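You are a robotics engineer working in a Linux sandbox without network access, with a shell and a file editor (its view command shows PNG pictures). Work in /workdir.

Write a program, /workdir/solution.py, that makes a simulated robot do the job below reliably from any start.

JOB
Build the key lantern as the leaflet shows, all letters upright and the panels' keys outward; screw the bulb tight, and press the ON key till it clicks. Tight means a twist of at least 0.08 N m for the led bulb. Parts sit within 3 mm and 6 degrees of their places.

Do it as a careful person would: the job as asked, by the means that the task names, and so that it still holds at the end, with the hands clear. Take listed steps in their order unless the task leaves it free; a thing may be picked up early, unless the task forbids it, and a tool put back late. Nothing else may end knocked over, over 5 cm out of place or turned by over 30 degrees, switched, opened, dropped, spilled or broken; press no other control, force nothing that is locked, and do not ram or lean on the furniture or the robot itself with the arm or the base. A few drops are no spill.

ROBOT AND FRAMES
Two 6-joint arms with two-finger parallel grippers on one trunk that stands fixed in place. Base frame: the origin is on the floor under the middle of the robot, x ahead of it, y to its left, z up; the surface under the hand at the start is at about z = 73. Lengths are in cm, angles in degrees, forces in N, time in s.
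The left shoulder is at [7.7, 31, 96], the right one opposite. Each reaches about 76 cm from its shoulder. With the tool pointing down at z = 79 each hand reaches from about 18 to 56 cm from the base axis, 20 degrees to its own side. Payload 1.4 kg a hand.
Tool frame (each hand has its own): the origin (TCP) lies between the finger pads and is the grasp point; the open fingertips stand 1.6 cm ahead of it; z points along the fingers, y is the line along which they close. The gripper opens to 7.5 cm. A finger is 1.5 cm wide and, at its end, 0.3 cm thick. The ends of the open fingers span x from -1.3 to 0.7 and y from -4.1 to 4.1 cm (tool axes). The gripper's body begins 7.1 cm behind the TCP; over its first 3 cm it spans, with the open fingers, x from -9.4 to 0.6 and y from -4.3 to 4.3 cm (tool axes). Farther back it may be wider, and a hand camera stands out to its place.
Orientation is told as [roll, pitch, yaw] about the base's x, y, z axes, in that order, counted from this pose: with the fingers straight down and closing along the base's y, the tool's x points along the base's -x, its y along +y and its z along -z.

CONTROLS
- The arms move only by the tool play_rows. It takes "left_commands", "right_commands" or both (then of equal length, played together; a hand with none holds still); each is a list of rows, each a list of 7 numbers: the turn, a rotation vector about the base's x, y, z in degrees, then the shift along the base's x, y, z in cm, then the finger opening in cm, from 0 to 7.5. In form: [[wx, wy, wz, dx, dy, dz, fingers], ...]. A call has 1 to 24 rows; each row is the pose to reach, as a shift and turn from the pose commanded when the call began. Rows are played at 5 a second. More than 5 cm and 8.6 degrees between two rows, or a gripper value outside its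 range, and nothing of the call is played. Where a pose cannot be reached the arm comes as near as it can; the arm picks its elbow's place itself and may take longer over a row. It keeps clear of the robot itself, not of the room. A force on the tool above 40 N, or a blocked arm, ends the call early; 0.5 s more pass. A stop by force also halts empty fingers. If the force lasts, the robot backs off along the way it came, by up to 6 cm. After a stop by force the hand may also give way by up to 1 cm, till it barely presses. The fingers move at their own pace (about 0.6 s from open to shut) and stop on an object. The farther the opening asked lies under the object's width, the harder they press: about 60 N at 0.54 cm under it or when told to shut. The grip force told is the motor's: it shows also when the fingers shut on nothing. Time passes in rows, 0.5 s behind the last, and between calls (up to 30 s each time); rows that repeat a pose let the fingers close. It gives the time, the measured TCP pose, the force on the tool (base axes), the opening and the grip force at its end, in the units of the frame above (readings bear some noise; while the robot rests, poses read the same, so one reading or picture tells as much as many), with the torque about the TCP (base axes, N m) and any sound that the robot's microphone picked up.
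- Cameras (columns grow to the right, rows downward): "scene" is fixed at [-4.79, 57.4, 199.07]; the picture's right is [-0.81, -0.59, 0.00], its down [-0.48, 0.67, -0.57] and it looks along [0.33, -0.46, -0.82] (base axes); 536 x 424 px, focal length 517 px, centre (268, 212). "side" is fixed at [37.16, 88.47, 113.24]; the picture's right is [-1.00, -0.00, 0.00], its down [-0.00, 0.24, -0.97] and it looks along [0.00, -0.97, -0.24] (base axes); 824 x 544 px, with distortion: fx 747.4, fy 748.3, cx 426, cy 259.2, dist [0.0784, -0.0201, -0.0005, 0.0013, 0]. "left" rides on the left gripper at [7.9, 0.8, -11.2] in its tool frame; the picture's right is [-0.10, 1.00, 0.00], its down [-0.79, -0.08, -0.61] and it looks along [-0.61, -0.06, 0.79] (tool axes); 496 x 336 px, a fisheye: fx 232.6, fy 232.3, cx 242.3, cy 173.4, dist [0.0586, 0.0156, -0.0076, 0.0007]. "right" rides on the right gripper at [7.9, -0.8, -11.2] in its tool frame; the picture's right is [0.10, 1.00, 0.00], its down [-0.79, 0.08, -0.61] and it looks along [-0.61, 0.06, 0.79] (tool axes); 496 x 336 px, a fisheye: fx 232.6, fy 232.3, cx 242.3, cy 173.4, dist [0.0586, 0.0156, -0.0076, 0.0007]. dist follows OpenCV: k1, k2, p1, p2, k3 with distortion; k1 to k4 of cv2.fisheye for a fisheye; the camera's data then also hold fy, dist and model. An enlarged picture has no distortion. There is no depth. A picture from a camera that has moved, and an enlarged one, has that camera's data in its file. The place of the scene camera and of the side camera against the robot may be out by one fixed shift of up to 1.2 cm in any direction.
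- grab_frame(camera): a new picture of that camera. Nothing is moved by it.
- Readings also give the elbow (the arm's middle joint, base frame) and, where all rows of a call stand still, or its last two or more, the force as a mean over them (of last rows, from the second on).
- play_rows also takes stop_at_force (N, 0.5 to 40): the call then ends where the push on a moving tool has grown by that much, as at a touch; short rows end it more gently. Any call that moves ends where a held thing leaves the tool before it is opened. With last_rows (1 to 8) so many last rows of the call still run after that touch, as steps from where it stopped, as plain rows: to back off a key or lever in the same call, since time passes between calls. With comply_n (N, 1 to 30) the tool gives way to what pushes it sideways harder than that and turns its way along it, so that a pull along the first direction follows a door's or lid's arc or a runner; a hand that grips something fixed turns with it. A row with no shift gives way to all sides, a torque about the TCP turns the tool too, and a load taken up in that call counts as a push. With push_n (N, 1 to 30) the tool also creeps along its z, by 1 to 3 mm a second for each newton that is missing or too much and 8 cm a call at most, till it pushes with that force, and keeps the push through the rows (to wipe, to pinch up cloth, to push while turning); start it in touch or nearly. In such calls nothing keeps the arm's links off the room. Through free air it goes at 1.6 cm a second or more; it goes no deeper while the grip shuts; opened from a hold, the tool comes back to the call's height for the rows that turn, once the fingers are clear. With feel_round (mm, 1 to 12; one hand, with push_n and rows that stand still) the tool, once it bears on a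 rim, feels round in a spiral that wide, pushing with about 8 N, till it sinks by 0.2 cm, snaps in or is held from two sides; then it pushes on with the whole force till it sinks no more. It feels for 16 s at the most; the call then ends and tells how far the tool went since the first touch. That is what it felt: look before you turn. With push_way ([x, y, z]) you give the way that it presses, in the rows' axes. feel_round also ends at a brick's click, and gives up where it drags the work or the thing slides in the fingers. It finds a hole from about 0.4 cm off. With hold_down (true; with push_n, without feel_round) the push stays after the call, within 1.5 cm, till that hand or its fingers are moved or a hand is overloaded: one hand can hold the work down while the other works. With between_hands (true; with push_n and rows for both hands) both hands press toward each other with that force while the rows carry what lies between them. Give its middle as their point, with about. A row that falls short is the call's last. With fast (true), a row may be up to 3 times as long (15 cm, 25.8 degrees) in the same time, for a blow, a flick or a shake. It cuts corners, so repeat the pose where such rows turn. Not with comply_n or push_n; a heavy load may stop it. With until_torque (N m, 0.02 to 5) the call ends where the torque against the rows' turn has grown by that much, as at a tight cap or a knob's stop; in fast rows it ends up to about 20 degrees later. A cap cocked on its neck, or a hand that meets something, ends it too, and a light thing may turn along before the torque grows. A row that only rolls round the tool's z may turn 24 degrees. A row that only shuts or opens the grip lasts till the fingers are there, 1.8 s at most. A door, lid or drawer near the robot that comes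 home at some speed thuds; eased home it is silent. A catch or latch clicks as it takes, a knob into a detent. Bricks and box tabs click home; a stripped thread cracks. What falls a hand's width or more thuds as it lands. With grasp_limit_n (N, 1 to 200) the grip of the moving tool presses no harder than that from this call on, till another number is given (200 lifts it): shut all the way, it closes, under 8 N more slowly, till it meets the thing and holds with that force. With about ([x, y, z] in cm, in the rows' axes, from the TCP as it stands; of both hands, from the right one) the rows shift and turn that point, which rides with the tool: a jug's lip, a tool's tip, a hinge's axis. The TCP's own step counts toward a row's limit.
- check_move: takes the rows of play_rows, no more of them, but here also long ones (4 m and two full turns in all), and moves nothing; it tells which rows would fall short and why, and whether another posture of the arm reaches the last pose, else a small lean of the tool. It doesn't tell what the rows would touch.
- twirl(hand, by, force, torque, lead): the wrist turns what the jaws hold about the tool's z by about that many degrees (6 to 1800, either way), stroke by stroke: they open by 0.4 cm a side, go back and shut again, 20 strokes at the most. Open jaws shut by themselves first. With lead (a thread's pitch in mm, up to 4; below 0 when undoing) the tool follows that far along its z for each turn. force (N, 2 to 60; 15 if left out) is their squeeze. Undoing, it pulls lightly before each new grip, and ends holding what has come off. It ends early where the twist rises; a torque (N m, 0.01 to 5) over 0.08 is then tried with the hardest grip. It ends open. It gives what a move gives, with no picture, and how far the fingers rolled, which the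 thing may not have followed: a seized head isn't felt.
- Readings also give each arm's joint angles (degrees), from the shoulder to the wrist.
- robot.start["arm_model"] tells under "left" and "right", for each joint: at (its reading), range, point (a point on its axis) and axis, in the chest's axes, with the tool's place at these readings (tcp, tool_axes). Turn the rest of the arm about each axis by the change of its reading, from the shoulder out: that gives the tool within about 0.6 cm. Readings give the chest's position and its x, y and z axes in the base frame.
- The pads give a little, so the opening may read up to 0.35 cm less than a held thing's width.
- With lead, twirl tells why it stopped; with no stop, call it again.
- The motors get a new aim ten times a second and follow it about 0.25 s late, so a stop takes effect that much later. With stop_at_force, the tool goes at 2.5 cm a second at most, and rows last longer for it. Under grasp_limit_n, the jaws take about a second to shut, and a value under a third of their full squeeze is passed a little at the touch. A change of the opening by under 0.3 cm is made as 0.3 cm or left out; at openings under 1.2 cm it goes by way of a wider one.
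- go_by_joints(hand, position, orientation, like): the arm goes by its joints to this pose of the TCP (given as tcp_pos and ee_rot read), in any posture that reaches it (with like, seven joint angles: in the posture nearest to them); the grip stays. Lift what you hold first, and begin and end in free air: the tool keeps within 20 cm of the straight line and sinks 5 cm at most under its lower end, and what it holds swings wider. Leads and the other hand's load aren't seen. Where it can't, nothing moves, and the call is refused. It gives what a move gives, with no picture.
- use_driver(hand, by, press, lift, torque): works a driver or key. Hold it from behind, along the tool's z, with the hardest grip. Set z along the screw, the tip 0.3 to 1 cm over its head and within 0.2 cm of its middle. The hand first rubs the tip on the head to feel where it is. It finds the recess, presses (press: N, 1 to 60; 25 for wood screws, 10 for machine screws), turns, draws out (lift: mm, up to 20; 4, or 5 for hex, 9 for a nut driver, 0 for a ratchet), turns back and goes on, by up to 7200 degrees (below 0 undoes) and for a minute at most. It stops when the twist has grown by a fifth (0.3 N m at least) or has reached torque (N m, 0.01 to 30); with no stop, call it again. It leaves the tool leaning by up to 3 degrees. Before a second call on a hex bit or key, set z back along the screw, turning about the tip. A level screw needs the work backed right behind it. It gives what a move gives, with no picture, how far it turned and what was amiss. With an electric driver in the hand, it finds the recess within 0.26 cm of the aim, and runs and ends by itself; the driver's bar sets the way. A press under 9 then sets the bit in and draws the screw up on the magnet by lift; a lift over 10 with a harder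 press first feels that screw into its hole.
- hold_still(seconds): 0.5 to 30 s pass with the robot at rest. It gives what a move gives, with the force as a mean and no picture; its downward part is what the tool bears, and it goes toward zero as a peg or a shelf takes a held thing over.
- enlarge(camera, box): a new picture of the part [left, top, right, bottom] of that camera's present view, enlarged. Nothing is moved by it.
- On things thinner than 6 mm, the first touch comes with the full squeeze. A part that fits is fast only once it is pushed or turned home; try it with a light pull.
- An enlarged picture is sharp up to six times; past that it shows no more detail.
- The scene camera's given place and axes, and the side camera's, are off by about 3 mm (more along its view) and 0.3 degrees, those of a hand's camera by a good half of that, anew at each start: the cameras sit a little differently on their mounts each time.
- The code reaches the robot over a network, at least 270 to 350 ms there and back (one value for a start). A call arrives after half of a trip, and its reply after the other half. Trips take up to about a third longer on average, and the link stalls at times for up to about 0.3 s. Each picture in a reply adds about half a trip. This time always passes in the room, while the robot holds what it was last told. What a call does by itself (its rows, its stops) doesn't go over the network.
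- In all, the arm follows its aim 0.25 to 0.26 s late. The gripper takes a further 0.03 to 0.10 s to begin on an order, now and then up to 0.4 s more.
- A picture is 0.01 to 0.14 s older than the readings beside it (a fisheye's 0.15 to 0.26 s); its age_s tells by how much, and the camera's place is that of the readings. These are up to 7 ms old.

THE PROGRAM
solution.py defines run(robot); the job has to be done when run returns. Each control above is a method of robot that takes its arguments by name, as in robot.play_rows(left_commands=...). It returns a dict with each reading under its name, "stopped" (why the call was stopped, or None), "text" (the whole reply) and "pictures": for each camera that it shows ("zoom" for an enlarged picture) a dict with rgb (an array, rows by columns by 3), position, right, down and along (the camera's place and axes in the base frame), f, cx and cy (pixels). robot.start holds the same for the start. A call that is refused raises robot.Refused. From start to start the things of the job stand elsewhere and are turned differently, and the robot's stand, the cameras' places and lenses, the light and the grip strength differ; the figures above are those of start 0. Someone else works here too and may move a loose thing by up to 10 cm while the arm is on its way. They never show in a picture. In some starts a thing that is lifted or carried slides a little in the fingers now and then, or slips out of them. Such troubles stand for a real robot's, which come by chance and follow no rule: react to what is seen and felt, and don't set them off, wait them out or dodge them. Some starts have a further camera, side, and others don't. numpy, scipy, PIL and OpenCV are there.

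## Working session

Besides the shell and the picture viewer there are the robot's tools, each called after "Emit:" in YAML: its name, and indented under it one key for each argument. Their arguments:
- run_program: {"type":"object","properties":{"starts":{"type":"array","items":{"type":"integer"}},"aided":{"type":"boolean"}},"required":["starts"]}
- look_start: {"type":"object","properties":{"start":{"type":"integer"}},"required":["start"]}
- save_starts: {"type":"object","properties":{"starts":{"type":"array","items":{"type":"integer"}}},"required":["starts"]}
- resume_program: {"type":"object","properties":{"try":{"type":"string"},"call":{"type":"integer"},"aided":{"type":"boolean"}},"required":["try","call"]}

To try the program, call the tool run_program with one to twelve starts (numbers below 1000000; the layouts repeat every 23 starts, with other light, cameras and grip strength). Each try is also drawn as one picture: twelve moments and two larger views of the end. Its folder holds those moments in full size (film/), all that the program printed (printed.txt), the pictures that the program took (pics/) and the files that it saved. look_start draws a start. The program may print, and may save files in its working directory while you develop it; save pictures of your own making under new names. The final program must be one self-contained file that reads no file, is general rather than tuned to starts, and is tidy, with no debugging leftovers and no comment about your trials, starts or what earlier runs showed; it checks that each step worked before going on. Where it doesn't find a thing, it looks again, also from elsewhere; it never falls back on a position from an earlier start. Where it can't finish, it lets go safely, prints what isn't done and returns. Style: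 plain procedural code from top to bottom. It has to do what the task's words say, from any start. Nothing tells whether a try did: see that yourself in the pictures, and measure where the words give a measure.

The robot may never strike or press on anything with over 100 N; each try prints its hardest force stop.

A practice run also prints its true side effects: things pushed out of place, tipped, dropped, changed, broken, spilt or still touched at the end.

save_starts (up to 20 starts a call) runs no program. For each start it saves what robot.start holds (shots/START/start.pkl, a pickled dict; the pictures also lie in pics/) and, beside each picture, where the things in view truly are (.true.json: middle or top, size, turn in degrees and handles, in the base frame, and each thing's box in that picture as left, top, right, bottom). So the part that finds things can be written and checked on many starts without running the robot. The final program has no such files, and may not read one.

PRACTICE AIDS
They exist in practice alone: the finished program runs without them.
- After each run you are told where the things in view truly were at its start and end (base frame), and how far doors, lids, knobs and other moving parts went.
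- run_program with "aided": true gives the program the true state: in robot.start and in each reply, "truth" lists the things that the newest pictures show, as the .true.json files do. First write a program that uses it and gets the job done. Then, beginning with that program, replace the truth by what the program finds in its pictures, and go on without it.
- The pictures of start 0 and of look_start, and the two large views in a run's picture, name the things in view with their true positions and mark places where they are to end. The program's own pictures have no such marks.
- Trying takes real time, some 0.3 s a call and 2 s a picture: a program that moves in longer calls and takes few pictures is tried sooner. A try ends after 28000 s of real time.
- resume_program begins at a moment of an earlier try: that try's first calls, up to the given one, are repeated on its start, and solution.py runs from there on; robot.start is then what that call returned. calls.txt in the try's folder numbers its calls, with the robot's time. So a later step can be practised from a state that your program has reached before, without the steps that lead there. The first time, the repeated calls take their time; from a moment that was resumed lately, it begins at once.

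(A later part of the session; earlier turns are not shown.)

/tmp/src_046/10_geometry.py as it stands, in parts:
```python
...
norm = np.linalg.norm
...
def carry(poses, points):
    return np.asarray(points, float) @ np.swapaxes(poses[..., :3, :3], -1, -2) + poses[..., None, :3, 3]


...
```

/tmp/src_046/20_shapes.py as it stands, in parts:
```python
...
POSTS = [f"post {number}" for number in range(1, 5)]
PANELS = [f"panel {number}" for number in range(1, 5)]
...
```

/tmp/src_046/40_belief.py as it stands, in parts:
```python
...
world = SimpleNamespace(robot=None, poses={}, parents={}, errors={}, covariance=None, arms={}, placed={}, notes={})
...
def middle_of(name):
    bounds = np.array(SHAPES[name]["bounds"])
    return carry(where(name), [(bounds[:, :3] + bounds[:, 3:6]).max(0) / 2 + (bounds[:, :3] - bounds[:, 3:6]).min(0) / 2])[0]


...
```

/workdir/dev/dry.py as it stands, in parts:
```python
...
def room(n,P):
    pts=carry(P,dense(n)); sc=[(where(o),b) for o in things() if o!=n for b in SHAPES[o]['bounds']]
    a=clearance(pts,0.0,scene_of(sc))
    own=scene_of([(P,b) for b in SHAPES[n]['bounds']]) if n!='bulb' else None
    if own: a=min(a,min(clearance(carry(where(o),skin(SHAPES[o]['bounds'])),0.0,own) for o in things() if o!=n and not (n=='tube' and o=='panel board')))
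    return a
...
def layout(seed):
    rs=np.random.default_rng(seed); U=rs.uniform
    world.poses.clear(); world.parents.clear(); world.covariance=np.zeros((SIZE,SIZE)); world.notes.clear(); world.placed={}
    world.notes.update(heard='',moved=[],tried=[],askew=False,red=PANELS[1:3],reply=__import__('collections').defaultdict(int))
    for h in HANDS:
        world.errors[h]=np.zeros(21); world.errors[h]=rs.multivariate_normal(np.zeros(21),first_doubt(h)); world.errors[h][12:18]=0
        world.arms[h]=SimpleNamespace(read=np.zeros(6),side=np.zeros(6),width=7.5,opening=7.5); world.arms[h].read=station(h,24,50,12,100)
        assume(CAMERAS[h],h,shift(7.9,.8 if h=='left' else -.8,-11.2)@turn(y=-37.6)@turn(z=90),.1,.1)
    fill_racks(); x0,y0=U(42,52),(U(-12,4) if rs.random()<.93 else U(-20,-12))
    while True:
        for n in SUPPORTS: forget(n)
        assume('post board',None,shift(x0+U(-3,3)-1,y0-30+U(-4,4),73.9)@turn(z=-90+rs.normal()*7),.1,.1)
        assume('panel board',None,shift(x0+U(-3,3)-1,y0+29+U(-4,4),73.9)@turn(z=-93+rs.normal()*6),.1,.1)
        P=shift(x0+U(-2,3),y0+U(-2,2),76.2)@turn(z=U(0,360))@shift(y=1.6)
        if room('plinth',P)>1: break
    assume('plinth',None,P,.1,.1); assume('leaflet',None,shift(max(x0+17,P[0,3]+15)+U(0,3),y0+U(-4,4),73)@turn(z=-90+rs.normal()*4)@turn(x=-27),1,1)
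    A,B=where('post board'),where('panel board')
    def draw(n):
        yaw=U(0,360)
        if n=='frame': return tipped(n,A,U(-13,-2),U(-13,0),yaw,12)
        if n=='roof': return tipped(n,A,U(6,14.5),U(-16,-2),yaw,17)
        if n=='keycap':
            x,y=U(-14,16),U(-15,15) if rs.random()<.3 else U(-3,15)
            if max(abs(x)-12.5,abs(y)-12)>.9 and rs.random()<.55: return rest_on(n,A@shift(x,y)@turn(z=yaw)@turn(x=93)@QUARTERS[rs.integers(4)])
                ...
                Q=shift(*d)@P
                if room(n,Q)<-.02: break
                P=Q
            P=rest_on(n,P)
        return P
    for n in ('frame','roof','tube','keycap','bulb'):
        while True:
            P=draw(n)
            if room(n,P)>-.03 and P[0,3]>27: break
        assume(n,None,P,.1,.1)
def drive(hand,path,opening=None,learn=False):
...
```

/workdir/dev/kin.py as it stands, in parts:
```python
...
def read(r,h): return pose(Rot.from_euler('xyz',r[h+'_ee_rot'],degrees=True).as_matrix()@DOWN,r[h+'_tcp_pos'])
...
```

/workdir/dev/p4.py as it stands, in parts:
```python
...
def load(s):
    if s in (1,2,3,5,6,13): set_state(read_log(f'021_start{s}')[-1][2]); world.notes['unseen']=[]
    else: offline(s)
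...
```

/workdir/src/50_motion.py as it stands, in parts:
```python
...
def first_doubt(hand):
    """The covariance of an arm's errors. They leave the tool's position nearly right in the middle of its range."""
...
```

```bash
cd /workdir; python3 - <<'E'
import json,glob,numpy as np
for s in range(8,23):
    T={}; posts=[]; panels=[]
    for f in sorted(glob.glob(f'shots/{s}/pics/*.true.json')+glob.glob(f'shots/{s+23}/pics/*.true.json')):
        d=json.load(open(f))
        for t in d['things']:
            T[t['name']]=t
            if t['name']=='corner post': posts.append(tuple(t['centre'][:2]))
            if 'key panel' in t['name']: panels.append(tuple(t['centre'][:2]))
    def rel(b,p):
        a=np.radians(T[b]['yaw']); d=np.array(p[:2])-T[b]['centre'][:2]; return np.array([[np.cos(a),np.sin(a)],[-np.sin(a),np.cos(a)]])@d
    out=[s]
    for f in (lambda:('key',rel('post board',T['red keycap']['centre']).round(1),T['red keycap']['tilt'],'dpost %.1f'%min(np.hypot(*(np.array(p)-T['red keycap']['centre'][:2])) for p in posts)),
      lambda:('| bulb',rel('panel board',T['led bulb']['centre']).round(1)),lambda:('| tube',rel('panel board',T['frosted tube']['centre']).round(1),T['frosted tube']['tilt']),
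      lambda:('| frame',rel('post board',T['top frame']['centre']).round(1)),lambda:('roof',rel('post board',T['lantern roof']['centre']).round(1)),
      lambda:('| plinth',T['lantern plinth']['centre'][:2]),lambda:('A',T['post board']['centre'][:2]),lambda:('B',T['panel board']['centre'][:2])):
        try: out+=f()
        except Exception: out.append('?')
    print(*out)
E
```

```text
8 key [ 7.8 -2.8] 0 dpost 11.5 | bulb [ 3.8 -9.8] | tube [10.1 10.3] 0 | frame [-8.4 -7.4] roof [  6.1 -11.4] | plinth [48.3, -6.5] A [51.0, -37.6] B [51.1, 21.7]
9 key [2.3 4.7] 0 dpost 4.0 | bulb [7.6 3.9] | tube [ 8.6 11.4] 0 | frame [-7.5 -3.1] roof [ 11.1 -11.9] | plinth [41.3, -20.2] A [39.2, -46.5] B [40.4, 9.3]
10 key [4.2 4. ] 0 dpost 4.9 | bulb [  7.9 -10.7] | tube [4.7 3.1] 0 | frame [ -6.3 -11.6] roof [13.2 -5. ] | plinth [46.1, -9.2] A [51.8, -39.3] B [50.4, 20.2]
11 key [11.6 -0.5] 0 dpost 9.7 | bulb [ 3.4 -9.3] | tube [5.8 2.3] 0 | frame [ -9.  -10.3] roof [ 12.  -14.7] | plinth [45.0, -8.8] A [50.7, -38.9] B [52.1, 19.1]
12 key [13.9 13.3] 0 dpost 7.2 | bulb [13.4 -0.1] | tube [ 5.3 -0. ] 0 | frame [-10.9  -9.7] roof [11.5 -2. ] | plinth [50.5, -7.0] A [44.8, -34.0] B [45.0, 23.1]
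13 key [5.4 3.6] 0 dpost 5.7 ? ? | frame [-5.5 -9.8] roof [14.3 -8.9] | plinth [45.8, -7.1] A [51.0, -41.2] ?
14 key [-8.5 14.5] 93 dpost 5.8 | bulb [  6.1 -12.7] | tube [ 6.6 -1. ] 0 | frame [-2.5 -9.6] roof [ 13.8 -10.8] | plinth [48.7, -2.9] A [44.8, -29.0] B [44.4, 23.9]
15 key [1.4 1.2] 0 dpost 7.6 | bulb [10.4 -9.1] | tube [ 9.2 17.4] 90 | frame [ -9.5 -11.2] roof [12.9 -7.3] | plinth [50.0, -10.5] A [48.2, -43.1] B [45.1, 16.4]
16 key [14.7  8. ] 93 dpost 6.3 | bulb [-20.    9.9] | tube [ 5.3 -2.2] 0 | frame [-11.2  -8.4] roof [ 13.5 -11. ] | plinth [49.1, -5.2] A [44.8, -34.0] B [45.2, 23.7]
17 key [-6.7  5.2] 0 dpost 3.9 | bulb [10.1 -9.4] | tube [ 4.5 10.9] 0 | frame [-9.9 -8.3] roof [ 11.2 -15.9] | plinth [47.5, -3.8] A [46.4, -33.3] B [44.4, 26.1]
18 key [14.2  1.2] 93 dpost 9.5 | bulb [ 18.  -15.4] | tube [11.6 -1. ] 0 | frame [-8.  -2.2] roof [ 11.9 -11.4] | plinth [47.0, 4.5] A [43.3, -24.4] B [47.3, 35.4]
19 key [12.4 10.3] 0 dpost 4.3 | bulb [-6.3 20.6] | tube [ 6.9 10.3] 0 | frame [-10.9  -2.4] roof [11.7 -3.2] | plinth [50.1, -12.6] A [46.2, -44.1] B [44.8, 13.0]
20 key [ 2.6 -0.5] 0 dpost 9.2 | bulb [10.3 -4.9] | tube [9.5 5.7] 0 | frame [-11.2  -4.1] roof [ 9.7 -8.9] | plinth [50.7, 2.6] A [50.2, -28.4] B [50.1, 32.0]
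21 key [15.6  7.1] 0 dpost 7.5 | bulb [4.6 9.9] | tube [ 7.8 -5.7] 0 | frame [-11.  -3.] roof [ 12.6 -12.5] | plinth [43.9, 4.9] A [40.7, -27.1] B [40.5, 29.7]
22 key [4.2 2.9] 0 dpost 6.0 | bulb [ 6.9 -3.3] | tube [11.8  9.5] 0 | frame [-7.  -2.3] roof [ 10.5 -11.4] | plinth [50.0, -8.9] A [51.7, -38.7] B [52.0, 22.0]
```

```bash
cd /workdir/dev; python3 - <<'E'
s=open('dry.py').read()
s=s.replace("""world.errors[h]=rs.multivariate_normal(np.zeros(21),first_doubt(h)); world.errors[h][12:18]=0
""","""world.errors[h]=np.full(21,9.)
        while abs(world.errors[h][20])>1.0: world.errors[h]=rs.multivariate_normal(np.zeros(21),first_doubt(h))
        world.errors[h][12:18]=0
""")
s=s.replace("""        if room('plinth',P)>1: break
""","""        if room('plinth',P)>1 and carry(P,[(0,-1.6,0)])[0,0]<53.5: break
""")
s=s.replace("""            if room(n,P)>-.03 and P[0,3]>27: break
""","""            near=lambda names:min(norm((middle_of(o)-P[:3,3])[:2]) for o in names)
            if min(norm(P[:2,3]-(7.7,y)) for y in (-31,31))>54.5: continue
            if near(POSTS)<3.6 or near(PANELS)<(7 if n=='bulb' else 9): continue
            if room(n,P)>-.03 and P[0,3]>27: break
""")
open('dry.py','w').write(s)
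E
rm -f /tmp/dry/*; export OMP_NUM_THREADS=1
(python3 dry.py 100 220 2 > /tmp/dry_a.txt 2>&1 &) ; (python3 dry.py 101 220 2 > /tmp/dry_b.txt 2>&1 &); sleep 570; cat /tmp/dry_a.txt /tmp/dry_b.txt | grep -v ' 0 \[\]'; cat /tmp/dry_a.txt /tmp/dry_b.txt | wc -l
```

```text
134 FAIL no way to bring the keycap to its place 25s 9 ['keycap: no way to bring the keycap to its place']
105 FAIL no way to bring the bulb to its place 22s 9 ['bulb: no way to bring the bulb to its place']
119 FAIL no way to bring the keycap to its place 17s 9 ['keycap: no way to bring the keycap to its place']
137 ok 18s 1 ['panel 1: no place to change the grip on the panel 1']
145 FAIL no way to bring the keycap to its place 15s 9 ['keycap: no way to bring the keycap to its place']
60
```

```bash
cd /workdir; cat src/60_vision.py src/70_finding.py | head -c 29000
```

```text
# ---------------------------------------------------------------- matching edges

def project(lens, points):
    """Pixels for points in the camera's frame."""
    flat = points[..., :2] / np.maximum(points[..., 2:], 0.1)
    if lens.get("model") == "fisheye":
        radius = norm(points[..., :2], axis=-1, keepdims=True) + 1e-9
        angle = np.arctan2(radius, points[..., 2:])
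        flat = points[..., :2] / radius * angle * np.polyval([*lens["dist"][::-1], 1], angle ** 2)
    return flat * (lens["f"], lens.get("fy", lens["f"])) + (lens["cx"], lens["cy"])


def photograph(hand, target=None, radius=None):
    """A picture from a hand's camera, once that is still: all of its view, or a ball round a target enlarged."""
    arm = world.arms[hand]
    for _ in range(3):
        if target is None:
            picture = world.robot.grab_frame(camera=hand)["pictures"][hand]
        else:
            point, size = carry(inverse(where(CAMERAS[hand])), [target])[0], np.array(arm.lens["rgb"].shape[1::-1])
            half = np.clip(arm.lens["f"] * np.arctan(radius / norm(point)), 42, 130)
            middle = np.clip(project(arm.lens, point), half, size - half)
            box = np.r_[middle - half, middle + half].tolist()
            picture = world.robot.enlarge(camera=hand, box=box)["pictures"]["zoom"]
        tool, before = camera_pose(picture) @ inverse(arm.mount), forward(hand, arm.read)
        seen = backward(hand, tool)[0]
        arm.read = np.where(np.abs(seen - arm.read) < 0.15, (seen + arm.read) / 2, seen)
        if norm((tool - before)[:3, 3]) < 0.35:
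            break
    image = cv2.GaussianBlur(8 * np.sqrt(picture["rgb"].astype(np.float32) + 4), (0, 0), 1.0)
    return {**picture, "hand": hand, "image": image, "maps": {}}


def outlines(form, eye):
    """The sharp edges of a shape, with the outlines that its round parts show to an eye."""
    lines = list(form["lines"])
    for x, y, r0, z0, r1, z1 in form["cones"]:
        away = eye[:2] - (x, y)
        cosine = (r0 + (r1 - r0) / (z1 - z0) * (eye[2] - z0)) / max(norm(away), 1e-6)
        for side in (-1, 1) * bool(abs(cosine) < 1):
            angle = np.arctan2(away[1], away[0]) + side * np.arccos(cosine)
            lines.append([(x + r * np.cos(angle), y + r * np.sin(angle), z) for r, z in ((r0, z0), (r1, z1))])
    for radius in form["balls"]:
        share = (radius / norm(eye)) ** 2
        axes = np.linalg.svd(eye[None])[2]
        ring = share * eye + circle(radius * np.sqrt(1 - share), 0, count=36) @ axes[[1, 2, 0]]
        lines += [line for line in wires(ring)["lines"] if line[:, 2].min() > -0.65 * radius]
    return np.array(lines)


def hidden(points, eye, hulls):
    """Which points lie behind or in any of some convex hulls."""
    planes, starts = np.concatenate(hulls), np.cumsum([0] + [len(planes) for planes in hulls[:-1]])
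    height = planes[:, :3] @ points.T + planes[:, 3:] + 0.03
    slope = planes[:, :3] @ (eye - points).T
    share = -height / np.where(np.abs(slope) < 1e-9, 1e-9, slope)
    enters = np.maximum.reduceat(np.where(slope < 0, share, 0), starts)
    leaves = np.minimum.reduceat(np.where(slope >= 0, share, 1), starts)
    return (np.maximum(enters, 0) < np.minimum(leaves, 1)).any(0)


def in_sight(hand, points, tool=None, skip=()):
    """Which points are hidden from a hand's camera by no thing and no hand, were the tool at a pose."""
    tool = where(hand) if tool is None else tool
    eye, clear = (tool @ world.poses[CAMERAS[hand]])[:3, 3], np.ones(len(points), bool)
    blockers = [(tool if each == hand else where(each), hand_hulls(world.arms[each].width), 20) for each in HANDS]
    blockers += [(tool @ inverse(where(hand)) @ where(name) if name in load_of(hand) else where(name),
                  SHAPES[name]["hulls"], 20 if "board" in name else 13) for name in things() if name not in skip]
    for pose, hulls, size in blockers:
        back = inverse(pose)
        near = clear & (norm(np.cross(unit(points - eye), pose[:3, 3] - eye), axis=1) < size)
        if near.any():
            clear[near] = ~hidden(carry(back, points[near]), carry(back, [eye])[0], hulls)
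    return clear


def in_camera(view, name):
    return inverse(where(CAMERAS[view["hand"]])) @ where(name)


def edge_samples(view, name):
    """Points along the visible edges of a thing: their places, directions and the length each stands for."""
    pose = in_camera(view, name)
    lines = outlines(SHAPES[name], inverse(pose)[:3, 3])
    ends = project(view, carry(pose, lines.reshape(-1, 3))).reshape(-1, 2, 2)
    pixels = norm(ends[:, 1] - ends[:, 0], axis=1)
    counts = np.clip(np.ceil(pixels / 8), 1, 150).astype(int) * (pixels > 2)
    index = np.repeat(np.arange(len(lines)), counts)
    shares = (np.arange(len(index)) - np.repeat(np.cumsum(counts) - counts, counts) + 0.5) / counts[index]
    spans = (lines[:, 1] - lines[:, 0])[index]
    points = lines[index, 0] + shares[:, None] * spans
    seen = carry(pose, points)
    at = project(view, seen)
    keep = (seen[:, 2] > 3) & (at > 4).all(1) & (at < np.array(view["rgb"].shape[1::-1]) - 4).all(1)
    keep[keep] = in_sight(view["hand"], carry(where(name), points[keep]))
    return points[keep], unit(spans[keep]), (norm(spans, axis=1) / counts[index])[keep]


def imaged(view, pose, points, directions):
    """Where edge points show, their edges' normals, and how the pixels move with the thing's twist."""
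    seen = carry(pose, points)
    at = project(view, seen)
    slopes = np.stack([project(view, seen + 0.001 * axis) - at for axis in pose[:3, :3].T], -1) / 0.001
    along = unit(np.einsum("nij,nj->ni", slopes, directions))
    return at, along[:, ::-1] * (1, -1), np.concatenate([np.cross(points[:, None], slopes), slopes], -1)


def nearest_edges(view, at, normals, span):
    """How far along each normal the likeliest edge lies, and how sure it is."""
    steps, profile = np.arange(-span - 2, span + 3), 0
    for side in (-1.5, 0, 1.5):
        grid = ((at + side * normals[:, ::-1] * (1, -1))[:, None] + steps[:, None] * normals[:, None] - 0.5).astype(np.float32)
        profile = profile + cv2.remap(view["image"], grid, None, cv2.INTER_LINEAR, borderMode=cv2.BORDER_REPLICATE) / 3
    slope = norm(profile[:, 2:] - profile[:, :-2], axis=2) / 2
    before, here, after = slope[:, :-2], slope[:, 1:-1], slope[:, 2:]
    merit = ((here > before) & (here >= after)) * np.minimum(here, 4) * np.exp(-2 * (steps[2:-2] / span) ** 2)
    best = np.arange(len(at)), merit.argmax(1)
    a, b, c = before[best], here[best], after[best]
    offset = steps[2:-2][best[1]] + np.clip((a - c) / np.minimum(2 * (a - 2 * b + c), -1e-6), -0.5, 0.5)
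    return offset, np.clip((b - 0.8) / 1.7, 0, 1) * (merit[best] > 0)


def edge_maps(view, radius):
    """For eight directions, how much of an edge of that direction lies within a radius of each pixel."""
    maps = view["maps"]
    if 0 not in maps:
        x, y = (cv2.Sobel(view["image"], cv2.CV_32F, *order) / 8 for order in ((1, 0), (0, 1)))
        xx, xy, yy = (cv2.GaussianBlur((a * b).sum(2), (0, 0), 1.0) for a, b in ((x, x), (x, y), (y, y)))
        maps[0] = []
        for angle in np.arange(8) * np.pi / 8:
            across = np.maximum(np.cos(angle) ** 2 * xx + np.sin(2 * angle) * xy + np.sin(angle) ** 2 * yy, 0)
            strength = np.sqrt(across) - 1.3 * np.sqrt(np.maximum(xx + yy - across, 0))
            maps[0].append(np.clip((strength - 0.6) / 2.5, 0, 1).astype(np.float32))
    if radius not in maps:
        box = np.ones((radius + 1, radius + 1), np.uint8)
        maps[radius] = np.array([cv2.blur(cv2.dilate(item, box), box.shape) for item in maps[0]])
    return maps[radius]


def hunt(view, at, normals, motion, covariance):
    """Searches the poses that a covariance allows, from coarse to fine, for the twist that fits edges best."""
    root = np.linalg.cholesky(covariance + 1e-10 * np.eye(6))
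    some = random.permutation(len(at))[:300]
    at, moves = at[some], motion[some].reshape(-1, 6) @ root
    _, gains, axes = np.linalg.svd(moves / np.sqrt(len(at)), full_matrices=False)
    if gains[0] < 1.2:
        return np.zeros(6)
    bins = np.round(np.arctan2(normals[some, 1], normals[some, 0]) * 8 / np.pi).astype(int) % 8
    moves, (height, width) = (axes @ moves.T).astype(np.float32), view["image"].shape[:2]
    radius = next((r for r in (2, 4, 8, 16) if np.prod(np.maximum(3 * gains / r, 1)) < 2000), 32)
    elite, spread = np.zeros((1, 6)), np.full(6, 1.3)
    for radius in [r for r in (32, 16, 8, 4, 2) if r <= radius] + [2]:
        count = 3000 if len(elite) == 1 else 1200
        trials = np.r_[elite, elite[random.integers(len(elite), size=count)] + random.normal(size=(count, 6)) * spread]
        pixels = at.astype(np.float32) + (trials.astype(np.float32) @ moves).reshape(len(trials), -1, 2)
        x, y = np.moveaxis(pixels.astype(np.int32), -1, 0)
        fit = edge_maps(view, radius).ravel()[(bins * height + np.clip(y, 0, height - 1)) * width + np.clip(x, 0, width - 1)]
        elite = trials[np.argsort(0.003 * (trials ** 2).sum(1) - fit.mean(1))[:16]]
        spread = np.minimum(0.45 * radius / gains, 0.6)
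    return root @ axes.T @ elite[0]


def match(view, names):
    """Fits things that move together to a picture and updates the filter.

    Returns the share of edges found, and as evidence the length of those found less that of those missed.
    """
    camera, prior = CAMERAS[view["hand"]], world.covariance
    samples = {name: edge_samples(view, name) for name in names}
    if sum(len(points) for points, _, _ in samples.values()) < 15:
        return 0.0, -np.inf
    leader = relative_sensitivity(names[0], camera)
    doubt = leader @ prior @ leader.T
    moves = [(carry(link, points), directions @ link[:3, :3].T) for name, (points, directions, _) in samples.items()
             for link in [inverse(where(names[0])) @ where(name)]]
    twist = hunt(view, *imaged(view, in_camera(view, names[0]), *map(np.concatenate, zip(*moves))), doubt)
    moved = prior @ leader.T @ np.linalg.solve(doubt + 1e-10 * np.eye(6), twist)
    correct(moved)
    for step, span in enumerate((7, 5, 4, 3, 3)):
        if step in (0, 2):
            samples = {name: edge_samples(view, name) for name in names}
        rows, information, pull, found = [], [], [], []
        for name, (points, directions, lengths) in samples.items():
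            if len(points):
                at, normals, motion = imaged(view, in_camera(view, name), points, directions)
                slopes = np.einsum("ni,nij->nj", normals, motion)
                offset, sure = nearest_edges(view, at, normals, span)
                noise = 0.35 ** 2 + 0.018 ** 2 * (slopes[:, 3:] ** 2).sum(1)
                weights = sure * lengths / 1.5 / noise / (1 + offset ** 2 / (noise + (span / 4) ** 2))
                floor = np.eye(6) + (slopes.T * weights @ slopes) * np.r_[np.full(3, 0.001), np.full(3, 0.01)] ** 2
                information.append(np.linalg.solve(floor, slopes.T * weights @ slopes))
                pull.append(np.linalg.solve(floor, slopes.T @ (weights * offset)))
                rows.append(relative_sensitivity(name, camera))
                found.append(np.c_[sure * np.exp(-offset ** 2 / (2 * noise + 1.5)), lengths])
        if not rows:
            return 0.0, -np.inf
        weighted = np.concatenate([item @ row for item, row in zip(information, rows)])
        gain = prior @ np.concatenate(rows).T
        gain = gain @ np.linalg.inv(np.eye(len(weighted)) + weighted @ gain)
        change = gain @ (np.concatenate(pull) + weighted @ moved) - moved
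        correct(change)
        moved = moved + change
    posterior = prior - gain @ weighted @ prior
    world.covariance = (posterior + posterior.T) / 2
    found, lengths = np.concatenate(found).T
    return np.average(found, weights=lengths), (found - 0.45) @ lengths


def confirm(view, names, least=0.4):
    """Matches things and keeps the result only if enough of their edges are there."""
    saved = snapshot()
    quality = match(view, names)[0]
    if quality < least:
        restore(saved)
    return quality >= least


def on_its_twin(name):
    """Whether a post or panel has been fitted to another of its kind."""
    twins = [other for other in things() if other != name and kind(other) == kind(name)]
    return any(norm(middle_of(twin) - middle_of(name)) < 1.3 for twin in twins)


def plausible(view, name):
    """Whether a thing can be where it has been fitted: a held one reaches between the pads, and the bulb shows pale."""
    if world.parents[name] in HANDS:
        pads = carry(inverse(world.poses[name]), [(x, 0, z) for x in (-0.6, 0.6) for z in (0, 0.8, 1.6)])
        if clearance(pads, 0.0, scene_of([(shift(), bounds) for bounds in SHAPES[name]["bounds"]])) > 0.4:
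            return False
    return pale_globe(view) if name == "bulb" else not on_its_twin(name)


def refit(view, name, angle, length, frame=None, utmost=15):
    """Matches a thing that may have moved a little, or much more if that fits clearly better. Returns the quality."""
    saved, results = snapshot(), []
    for scale, handicap in ((1, 0), (4, 0.05), (12, 0.08)):
        restore(saved)
        loosen(name, np.minimum(np.multiply(angle, scale), utmost), np.multiply(length, scale), frame)
        quality, evidence = match(view, [name])
        if not plausible(view, name) or np.isinf(evidence):
            quality, evidence = 0.0, -100.0
        results.append((evidence - handicap * (abs(evidence) + 12), quality, snapshot(), scale))
    _, quality, best, scale = max(results, key=lambda result: result[0])
    restore(best if quality > 0.45 else saved)
    report("refit", name, view, [quality, float(scale), *[result[0] for result in results]])
    return quality


def camera_tools(hand, target, distance, towards, spread, count):
    """Random tool poses from which a hand's camera sees a target from about one of some directions."""
    out = unit(np.resize(towards, (count, 3)) + random.normal(size=(count, 3)) * spread)
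    aside = unit(np.cross(out, random.normal(size=(count, 3))))
    rays = shift(*(target + out * distance * random.uniform(0.9, 1.35, (count, 1))).T)
    rays[:, :3, :3] = np.stack([np.cross(out, aside), aside, -out], -1)
    tools = rays @ turn(y=random.uniform(12, 19, count)) @ turn(x=random.uniform(-12, 12, count))
    return tools @ shift(*-world.poses[CAMERAS[hand]][:3, 3])


def viewpoints(hand, target, distance, towards):
    """Free postures from which a hand's camera sees a target from about one of some directions, best first, and their costs."""
    tools = camera_tools(hand, target, distance, towards, 0.5, 12000)
    out = unit((tools @ world.poses[CAMERAS[hand]])[:, :3, 3] - target)
    joints, margin = reach(hand, tools)
    costs = np.degrees(np.arccos((out @ towards.T).max(1))) + 0.25 * np.abs(joints - joints_now(hand)).max(1)
    order = np.argsort(costs)
    order = order[margin[order] > 5][:2500]
    order = order[room_for(hand, joints[order], obstacles(hand), 7.5) > 3] if len(order) else order
    order = np.r_[order[:30], order[30::len(order) // 70 + 1]]
    return list(zip(joints[order], costs[order]))


def go_and_view(hand, target, distance, towards, points, skip=()):
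    """Takes a hand's camera to where it sees a target and most of some points, from farther off if it must."""
    best = (np.inf, None)
    for farther in (0, 6, 12):
        for joints, cost in viewpoints(hand, target, distance + farther, unit(np.reshape(towards, (-1, 3)))):
            unseen = 1 - in_sight(hand, points, tool_at(hand, joints), skip).mean()
            best = min(best, (cost + 150 * unseen + 4 * farther, joints), key=lambda item: item[0])
        if best[0] < 110:
            break
    if best[1] is None:
        raise Trouble(f"the {hand} camera finds no place to look from")
    travel(hand, best[1], 7.5)

# ---------------------------------------------------------------- finding things

# Mean and spread of log(red / green), log(blue / green) and log(green), each less that of the table.
COLOURS = {"table": ((0, 0, -0.05), (0.045, 0.04, 0.22)), "walnut": ((0.16, 0.03, -0.62), (0.075, 0.055, 0.25)),
           "white": ((-0.11, 0.2, 0.08), (0.06, 0.06, 0.2)), "green": ((-0.16, 0.14, -0.5), (0.07, 0.045, 0.25)),
           "yellow": ((0.03, -0.44, -0.1), (0.07, 0.12, 0.2)), "beech": ((0.13, -0.18, -0.3), (0.055, 0.07, 0.3)),
           "brass": ((0.24, -0.7, -0.6), (0.12, 0.28, 0.35)), "red": ((0.8, 0.11, -1.0), (0.22, 0.1, 0.45)),
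           "gray": ((-0.11, 0.27, -1.2), (0.08, 0.06, 0.5)), "lemon": ((-0.12, -0.13, 0.2), (0.05, 0.08, 0.15))}
BRIGHT_TABLE = np.array([5.44, 5.3, 5.06])
AREA = np.array([(20, -68), (70, 58)])
STATIONS = np.array([(23, -30, 4), (22, 10, 4), (43, 12, 12), (46, -32, 14)])  # reach, bearing and pitch of the tool
HEADINGS = turn(z=np.arange(0, 360, 30))

# The turns after which a thing looks nearly the same.
LIKENESSES = {"plinth": shift(y=-1.6) @ QUARTERS @ shift(y=1.6), "keycap": QUARTERS,
              "panel": products(shift(z=5.5), turn(y=[0, 180]), shift(z=-5.5), QUARTERS[::2]),
              "post": products(shift(z=5.6), turn(x=[0, 180]), shift(z=-5.6), QUARTERS)}


def ground(points, skip=None):
    """The height of the table, board or plinth under some points."""
    heights = np.full(points.shape[:-1], TABLE)
    for name in SUPPORTS:
        if known(name) and name != skip:
            top = SHAPES[name]["bounds"][0]
            inside = (np.abs(carry(inverse(where(name)), points) - top[:3])[..., :2] < top[3:5]).all(-1)
            heights[inside] = where(name)[2, 3]
    return heights


def sampled(view, image, points):
    """An image's values where points of the base frame show; its border stands for all that is out of view."""
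    at = project(view, carry(inverse(where(CAMERAS[view["hand"]])), points))
    x, y = np.moveaxis(np.clip(at, 0, np.array(image.shape[1::-1]) - 1).astype(int), -1, 0)
    return image[y, x]


def tones_of(logs):
    return np.stack([logs[..., 0] - logs[..., 1], logs[..., 2] - logs[..., 1], logs[..., 1]], -1)


def colour_odds(view):
    """For each colour, how likely each pixel is to have it. The table, even overexposed, is the reference."""
    logs, brightest = np.log(np.pad(view["rgb"][1:-1, 1:-1], ((1, 1), (1, 1), (0, 0))).astype(np.float32) + 8), np.log(260)
    table = sampled(view, logs, np.c_[random.uniform((32, -65), (68, 55), (4000, 2)), np.full(4000, TABLE)])
    table = table[(table[:, 1] > 4.4) & (table[:, 2] < table[:, 1] - 0.08)]
    table = np.median(table[table[:, 1] >= np.median(table[:, 1]) - 0.2], 0) if len(table) else BRIGHT_TABLE
    table = np.where(table < brightest, table, np.maximum(table, table[2] + (0.38, 0.24, 0)))
    world.arms[view["hand"]].table, odds, tones = table, {}, tones_of(logs)
    for colour, ((red, blue, green), spread) in COLOURS.items():
        mean = tones_of(np.minimum(table + green + (red, 0, blue), brightest))
        odds[colour] = np.exp(-0.5 * (((tones - mean) / spread) ** 2).sum(-1))
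    odds["yellow"] += odds.pop("lemon")  # a panel's back under the light
    total = sum(odds.values()) + 0.01
    return {colour: (item / total).astype(np.float32) for colour, item in odds.items()}


def colour_maps(view):
    """The colours' odds, less what belongs to known things. Others may lie on the flat ones, and a panel on any."""
    if "colours" not in view:
        view["colours"] = colour_odds(view)
    maps = {colour: item.copy() for colour, item in view["colours"].items()}
    for name in things():
        for index, bounds in enumerate(SHAPES[name]["bounds"]):
            points = carry(in_camera(view, name), skin([bounds + (0, 0, 0, 0.15, 0.15, 0.15, 0)]))
            if (points[:, 2] > 1).any():
                outline = cv2.convexHull(project(view, points[points[:, 2] > 1]).astype(np.int32))
                flat = name == "frame" or name in SUPPORTS and index == 0
                for colour in {SHAPES[name]["spots"][0][0]} | (set() if flat else set(maps) - {"yellow"}):
                    cv2.fillConvexPoly(maps[colour], outline, 0)
    return maps


def colour_scores(view, maps, name, poses):
    """How well a thing's colours fit a picture at each pose."""
    return sum(weight * sampled(view, maps[colour], carry(poses, points)).mean(1)
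               for colour, weight, points in SHAPES[name]["spots"])


def tumbled(view, maps, name, pose):
    """Tilts, turns and lifts a rough pose at random until the colours of a thing that may lie anyhow fit best."""
    points, best = SHAPES[name]["spots"][0][2], pose[None]
    middle, angles = shift(*points.mean(0)), (20, 20, 20) if name in PANELS else (5, 5, 0)
    ray = unit(where(CAMERAS[view["hand"]])[:3, 3] - (pose @ middle)[:3, 3])
    for step in np.geomspace(1, 0.1, 9):
        turns, moves, nearer = np.split(random.normal(size=(250, 7)) * step * (*angles, 1, 1, 1, 3), (3, 6), 1)
        poses = shift(*(moves + nearer * ray).T) @ best[random.integers(len(best), size=250)]
        poses = np.r_[best, poses @ middle @ turn(*turns.T) @ inverse(middle)]
        heights = carry(poses, points)[..., 2] - TABLE
        unlikely = heights.max(1) / (20 * angles[0]) + 0.3 * np.maximum(0.2 - heights.min(1), 0)
        best = poses[np.argsort(unlikely - colour_scores(view, maps, name, poses))[:8]]
    return best[0]


def guesses(view, name):
    """The two places where a thing's colours fit a wide picture best, each as likely resting poses."""
    maps, rests = colour_maps(view), np.array(RESTS[name][0])
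    colour, _, points = SHAPES[name]["spots"][0]
    middle, size = points.mean(0), norm(points - points.mean(0), axis=1).max()

    def poses_of(trials):
        poses = turn(z=trials[:, 2]) @ rests[trials[:, 3].astype(int)]
        poses[:, :2, 3] += trials[:, :2] - carry(poses, [middle])[:, 0, :2]
        poses[:, 2, 3] += TABLE if name in STANDING else ground(trials[:, :3])
        return poses

    def scores_of(trials):
        return colour_scores(view, maps, name, poses_of(trials))

    def refined(best, freedom):
        for step in (1.0, 0.5, 0.25):
            near = best + random.normal(size=(100, 4)) * step * (0.5 + size / 12, 0.5 + size / 12, freedom, 0)
            near = np.r_[[best], near]
            best = near[scores_of(near).argmax()]
        return best

    facing = name in STANDING and name != "plinth"
    low, high = ((64, -35), (90, 25)) if name == "leaflet" else AREA
    trials = np.c_[random.uniform(low, high, (40000, 2)), random.uniform(-1, 1, 40000) * (45 if facing else 180) - 90,
                   random.integers(len(rests), size=40000)]
    trials = trials[norm(trials[:, :2] - where(CAMERAS[view["hand"]])[:2, 3], axis=1) < 33 + size]
    probes = points[random.integers(len(points), size=(len(trials), 2))]
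    trials = trials[sampled(view, maps[colour], carry(poses_of(trials), probes)).min(1) > 0.4][:4000]
    places = []
    while len(trials) and len(places) < 2:
        starts = trials[np.argsort(-scores_of(trials))[:4]]
        best = max((refined(start, 5 + 50 / size) for start in starts), key=lambda trial: scores_of(trial[None])[0])
        if name in RACKED:
            poses = np.array([tumbled(view, maps, name, pose) for pose in poses_of(np.r_[starts, [best] * 4])])
        else:
            others = [(*best[:2], best[2] + yaw, rest) for rest in range(len(rests)) for yaw in range(0, 360, 30)]
            others = np.array([best] + [refined(np.array(other), 0) for other in others if size < 6])
            poses = poses_of(others[np.argsort(0.06 * others[:, 3] - scores_of(others))])
        scores = colour_scores(view, maps, name, poses)
        if scores.max() < 0.5:
            break
        places.append(poses[scores > 0.7 * scores.max()])
        trials = trials[norm(trials[:, :2] - best[:2], axis=1) > size + 2]
    return places


def recognise(view, name, poses, angle, length, parent=None, head_start=0):
    """Tries poses for a thing on a picture and keeps the best. Returns its quality, evidence and lead in evidence."""
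    saved, results = snapshot(), []
    for pose in poses:
        restore(saved)
        assume(name, parent, inverse(where(parent)) @ pose, angle, length, where(parent) if parent in HANDS else None)
        results.append((*match(view, [name] + children(name)), snapshot(), 0 if results else head_start))
    results.sort(key=lambda result: -result[1] - result[3])
    quality, evidence, best, _ = results[0]
    restore(best)
    return quality, evidence, evidence - max([0] + [result[1] for result in results[1:]])


def tones_at(view, points):
    return tones_of(np.log(sampled(view, view["rgb"], points) + 8.0) - world.arms[view["hand"]].table)


def rightly_coloured(view, name):
    """Whether enough of what shows of the keycap is red, or of a white thing bright and whiter than the table."""
    colour, _, points = SHAPES[name]["spots"][0]
    points = carry(where(name), points)
    tones = tones_at(view, points[in_sight(view["hand"], points, skip=[name])])
    if colour == "red":
        return np.sum(tones[:, 0] > 0.25) >= 0.4 * len(tones)
    white, table = (norm(((tones - COLOURS[key][0]) / COLOURS[key][1])[:, :2], axis=1) for key in ("white", "table"))
    return np.sum((white < table) & (tones[:, 2] > -0.4)) > len(tones) / 2


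def pale_globe(view):
    """Whether the bulb shows pale all over where it is believed to be. The socket's brass collar has the same outline."""
    centre = where("bulb")[:3, 3]
    axes = np.linalg.svd([where(CAMERAS[view["hand"]])[:3, 3] - centre])[2]
    points = centre + np.concatenate([circle(radius, 0, count=12) for radius in (0.5, 1, 1.4)]) @ axes[[1, 2, 0]]
    red, blue, _ = tones_at(view, points[in_sight(view["hand"], points, skip=["bulb", "plinth"])]).T
    return np.sum((red > 0.1) | (blue < -0.2)) < 6


def read_letters(view):
    """Turns the keycap's believed pose by quarters, where its letters fit clearly better so."""
    saved, pose = snapshot(), where("keycap")
    lead = recognise(view, "keycap", pose @ QUARTERS, 2, 0.1, world.parents["keycap"])[2]
    report("letters", "keycap", view, [lead, norm(turn_of(inverse(pose) @ where("keycap")))])
    if lead < 1.2 or norm(turn_of(inverse(pose) @ where("keycap"))) < 45:
        restore(saved)


def identify(view, name, poses):
    """Fits the best of some rough poses, and then the best of its likenesses. Returns the quality, or 0 for no fit."""
    saved, tilt = snapshot(), RESTS[name][1]
    angle, length = ((tilt, tilt, 5), (2, 2, 0.05)) if name in STANDING else ((tilt, tilt, 11), (0.7, 0.7, 0.5))
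    recognise(view, name, poses, angle, length)
    alike = where(name) @ LIKENESSES.get(kind(name), [np.eye(4)])
    alike = alike[np.argsort(norm(turn_of(inverse(poses[0]) @ alike), axis=1))]
    restore(saved)
    quality, evidence, _ = recognise(view, name, alike, np.minimum(angle, 5), length, head_start=1.0)
    report("identify", name, view, [quality, evidence, float(rightly_coloured(view, name))])
    needed = min(1.5 * size_of(name), 25) + 9 * len(children(name)) * (name != "plinth")
    discoloured = name in ("keycap", "bulb", "tube") and not rightly_coloured(view, name)
    if quality < 0.58 or evidence < needed or discoloured or on_its_twin(name):
        restore(saved)
        return 0.0
    return quality


def lay_down(name):
    """Tells the filter that a loose thing's lowest points lie on what is under them."""
    points = carry(where(name), np.unique(np.reshape(SHAPES[name]["lines"], (-1, 3)), axis=0))
    points = np.r_[points, np.reshape([where(name)[:3, 3] - (0, 0, radius) for radius in SHAPES[name]["balls"]], (-1, 3))]
    heights = ground(points)
    spaces = points[:, 2] - heights
    low = np.flatnonzero((spaces < spaces.min() + 0.15) & (np.ptp(ground(points[:, None] + square(0.6, 0)), axis=1) == 0))
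    under = [board for board in SUPPORTS if np.allclose(heights[low], where(board)[2, 3])] or [None]
    if -2 < spaces.min() < 0.7 and len(low):
        moves = sensitivity(name) - sensitivity(under[0])
        rows = moves[5] + np.outer(points[low, 1], moves[0]) - np.outer(points[low, 0], moves[1])
        observe(rows, -spaces[low], np.full(len(low), 0.025 * np.sqrt(len(low))))


def search(wide, name):
    """Looks for a thing in a wide picture, and checks each likely place on an enlarged one."""
    for poses in guesses(wide, name):
        assume(name, None, poses[0], 1, 1)
        view = wide if name == "leaflet" else photograph(wide["hand"], middle_of(name), size_of(name) + 2)
        forget(name)
        if identify(view, name, poses[0] @ LIKENESSES[name] if name == "plinth" else poses):
            return True
    return False


def park(hand):
    goal = station(hand, 24, 50, 12, 100)
    if np.abs(joints_now(hand) - goal).max() > 8:
        travel(hand, goal)


def fill_racks():
    """The posts and panels stand in the racks of boards that are yet to be found."""
    for board in SUPPORTS[1:]:
        assume(board, None, shift(), 0
```

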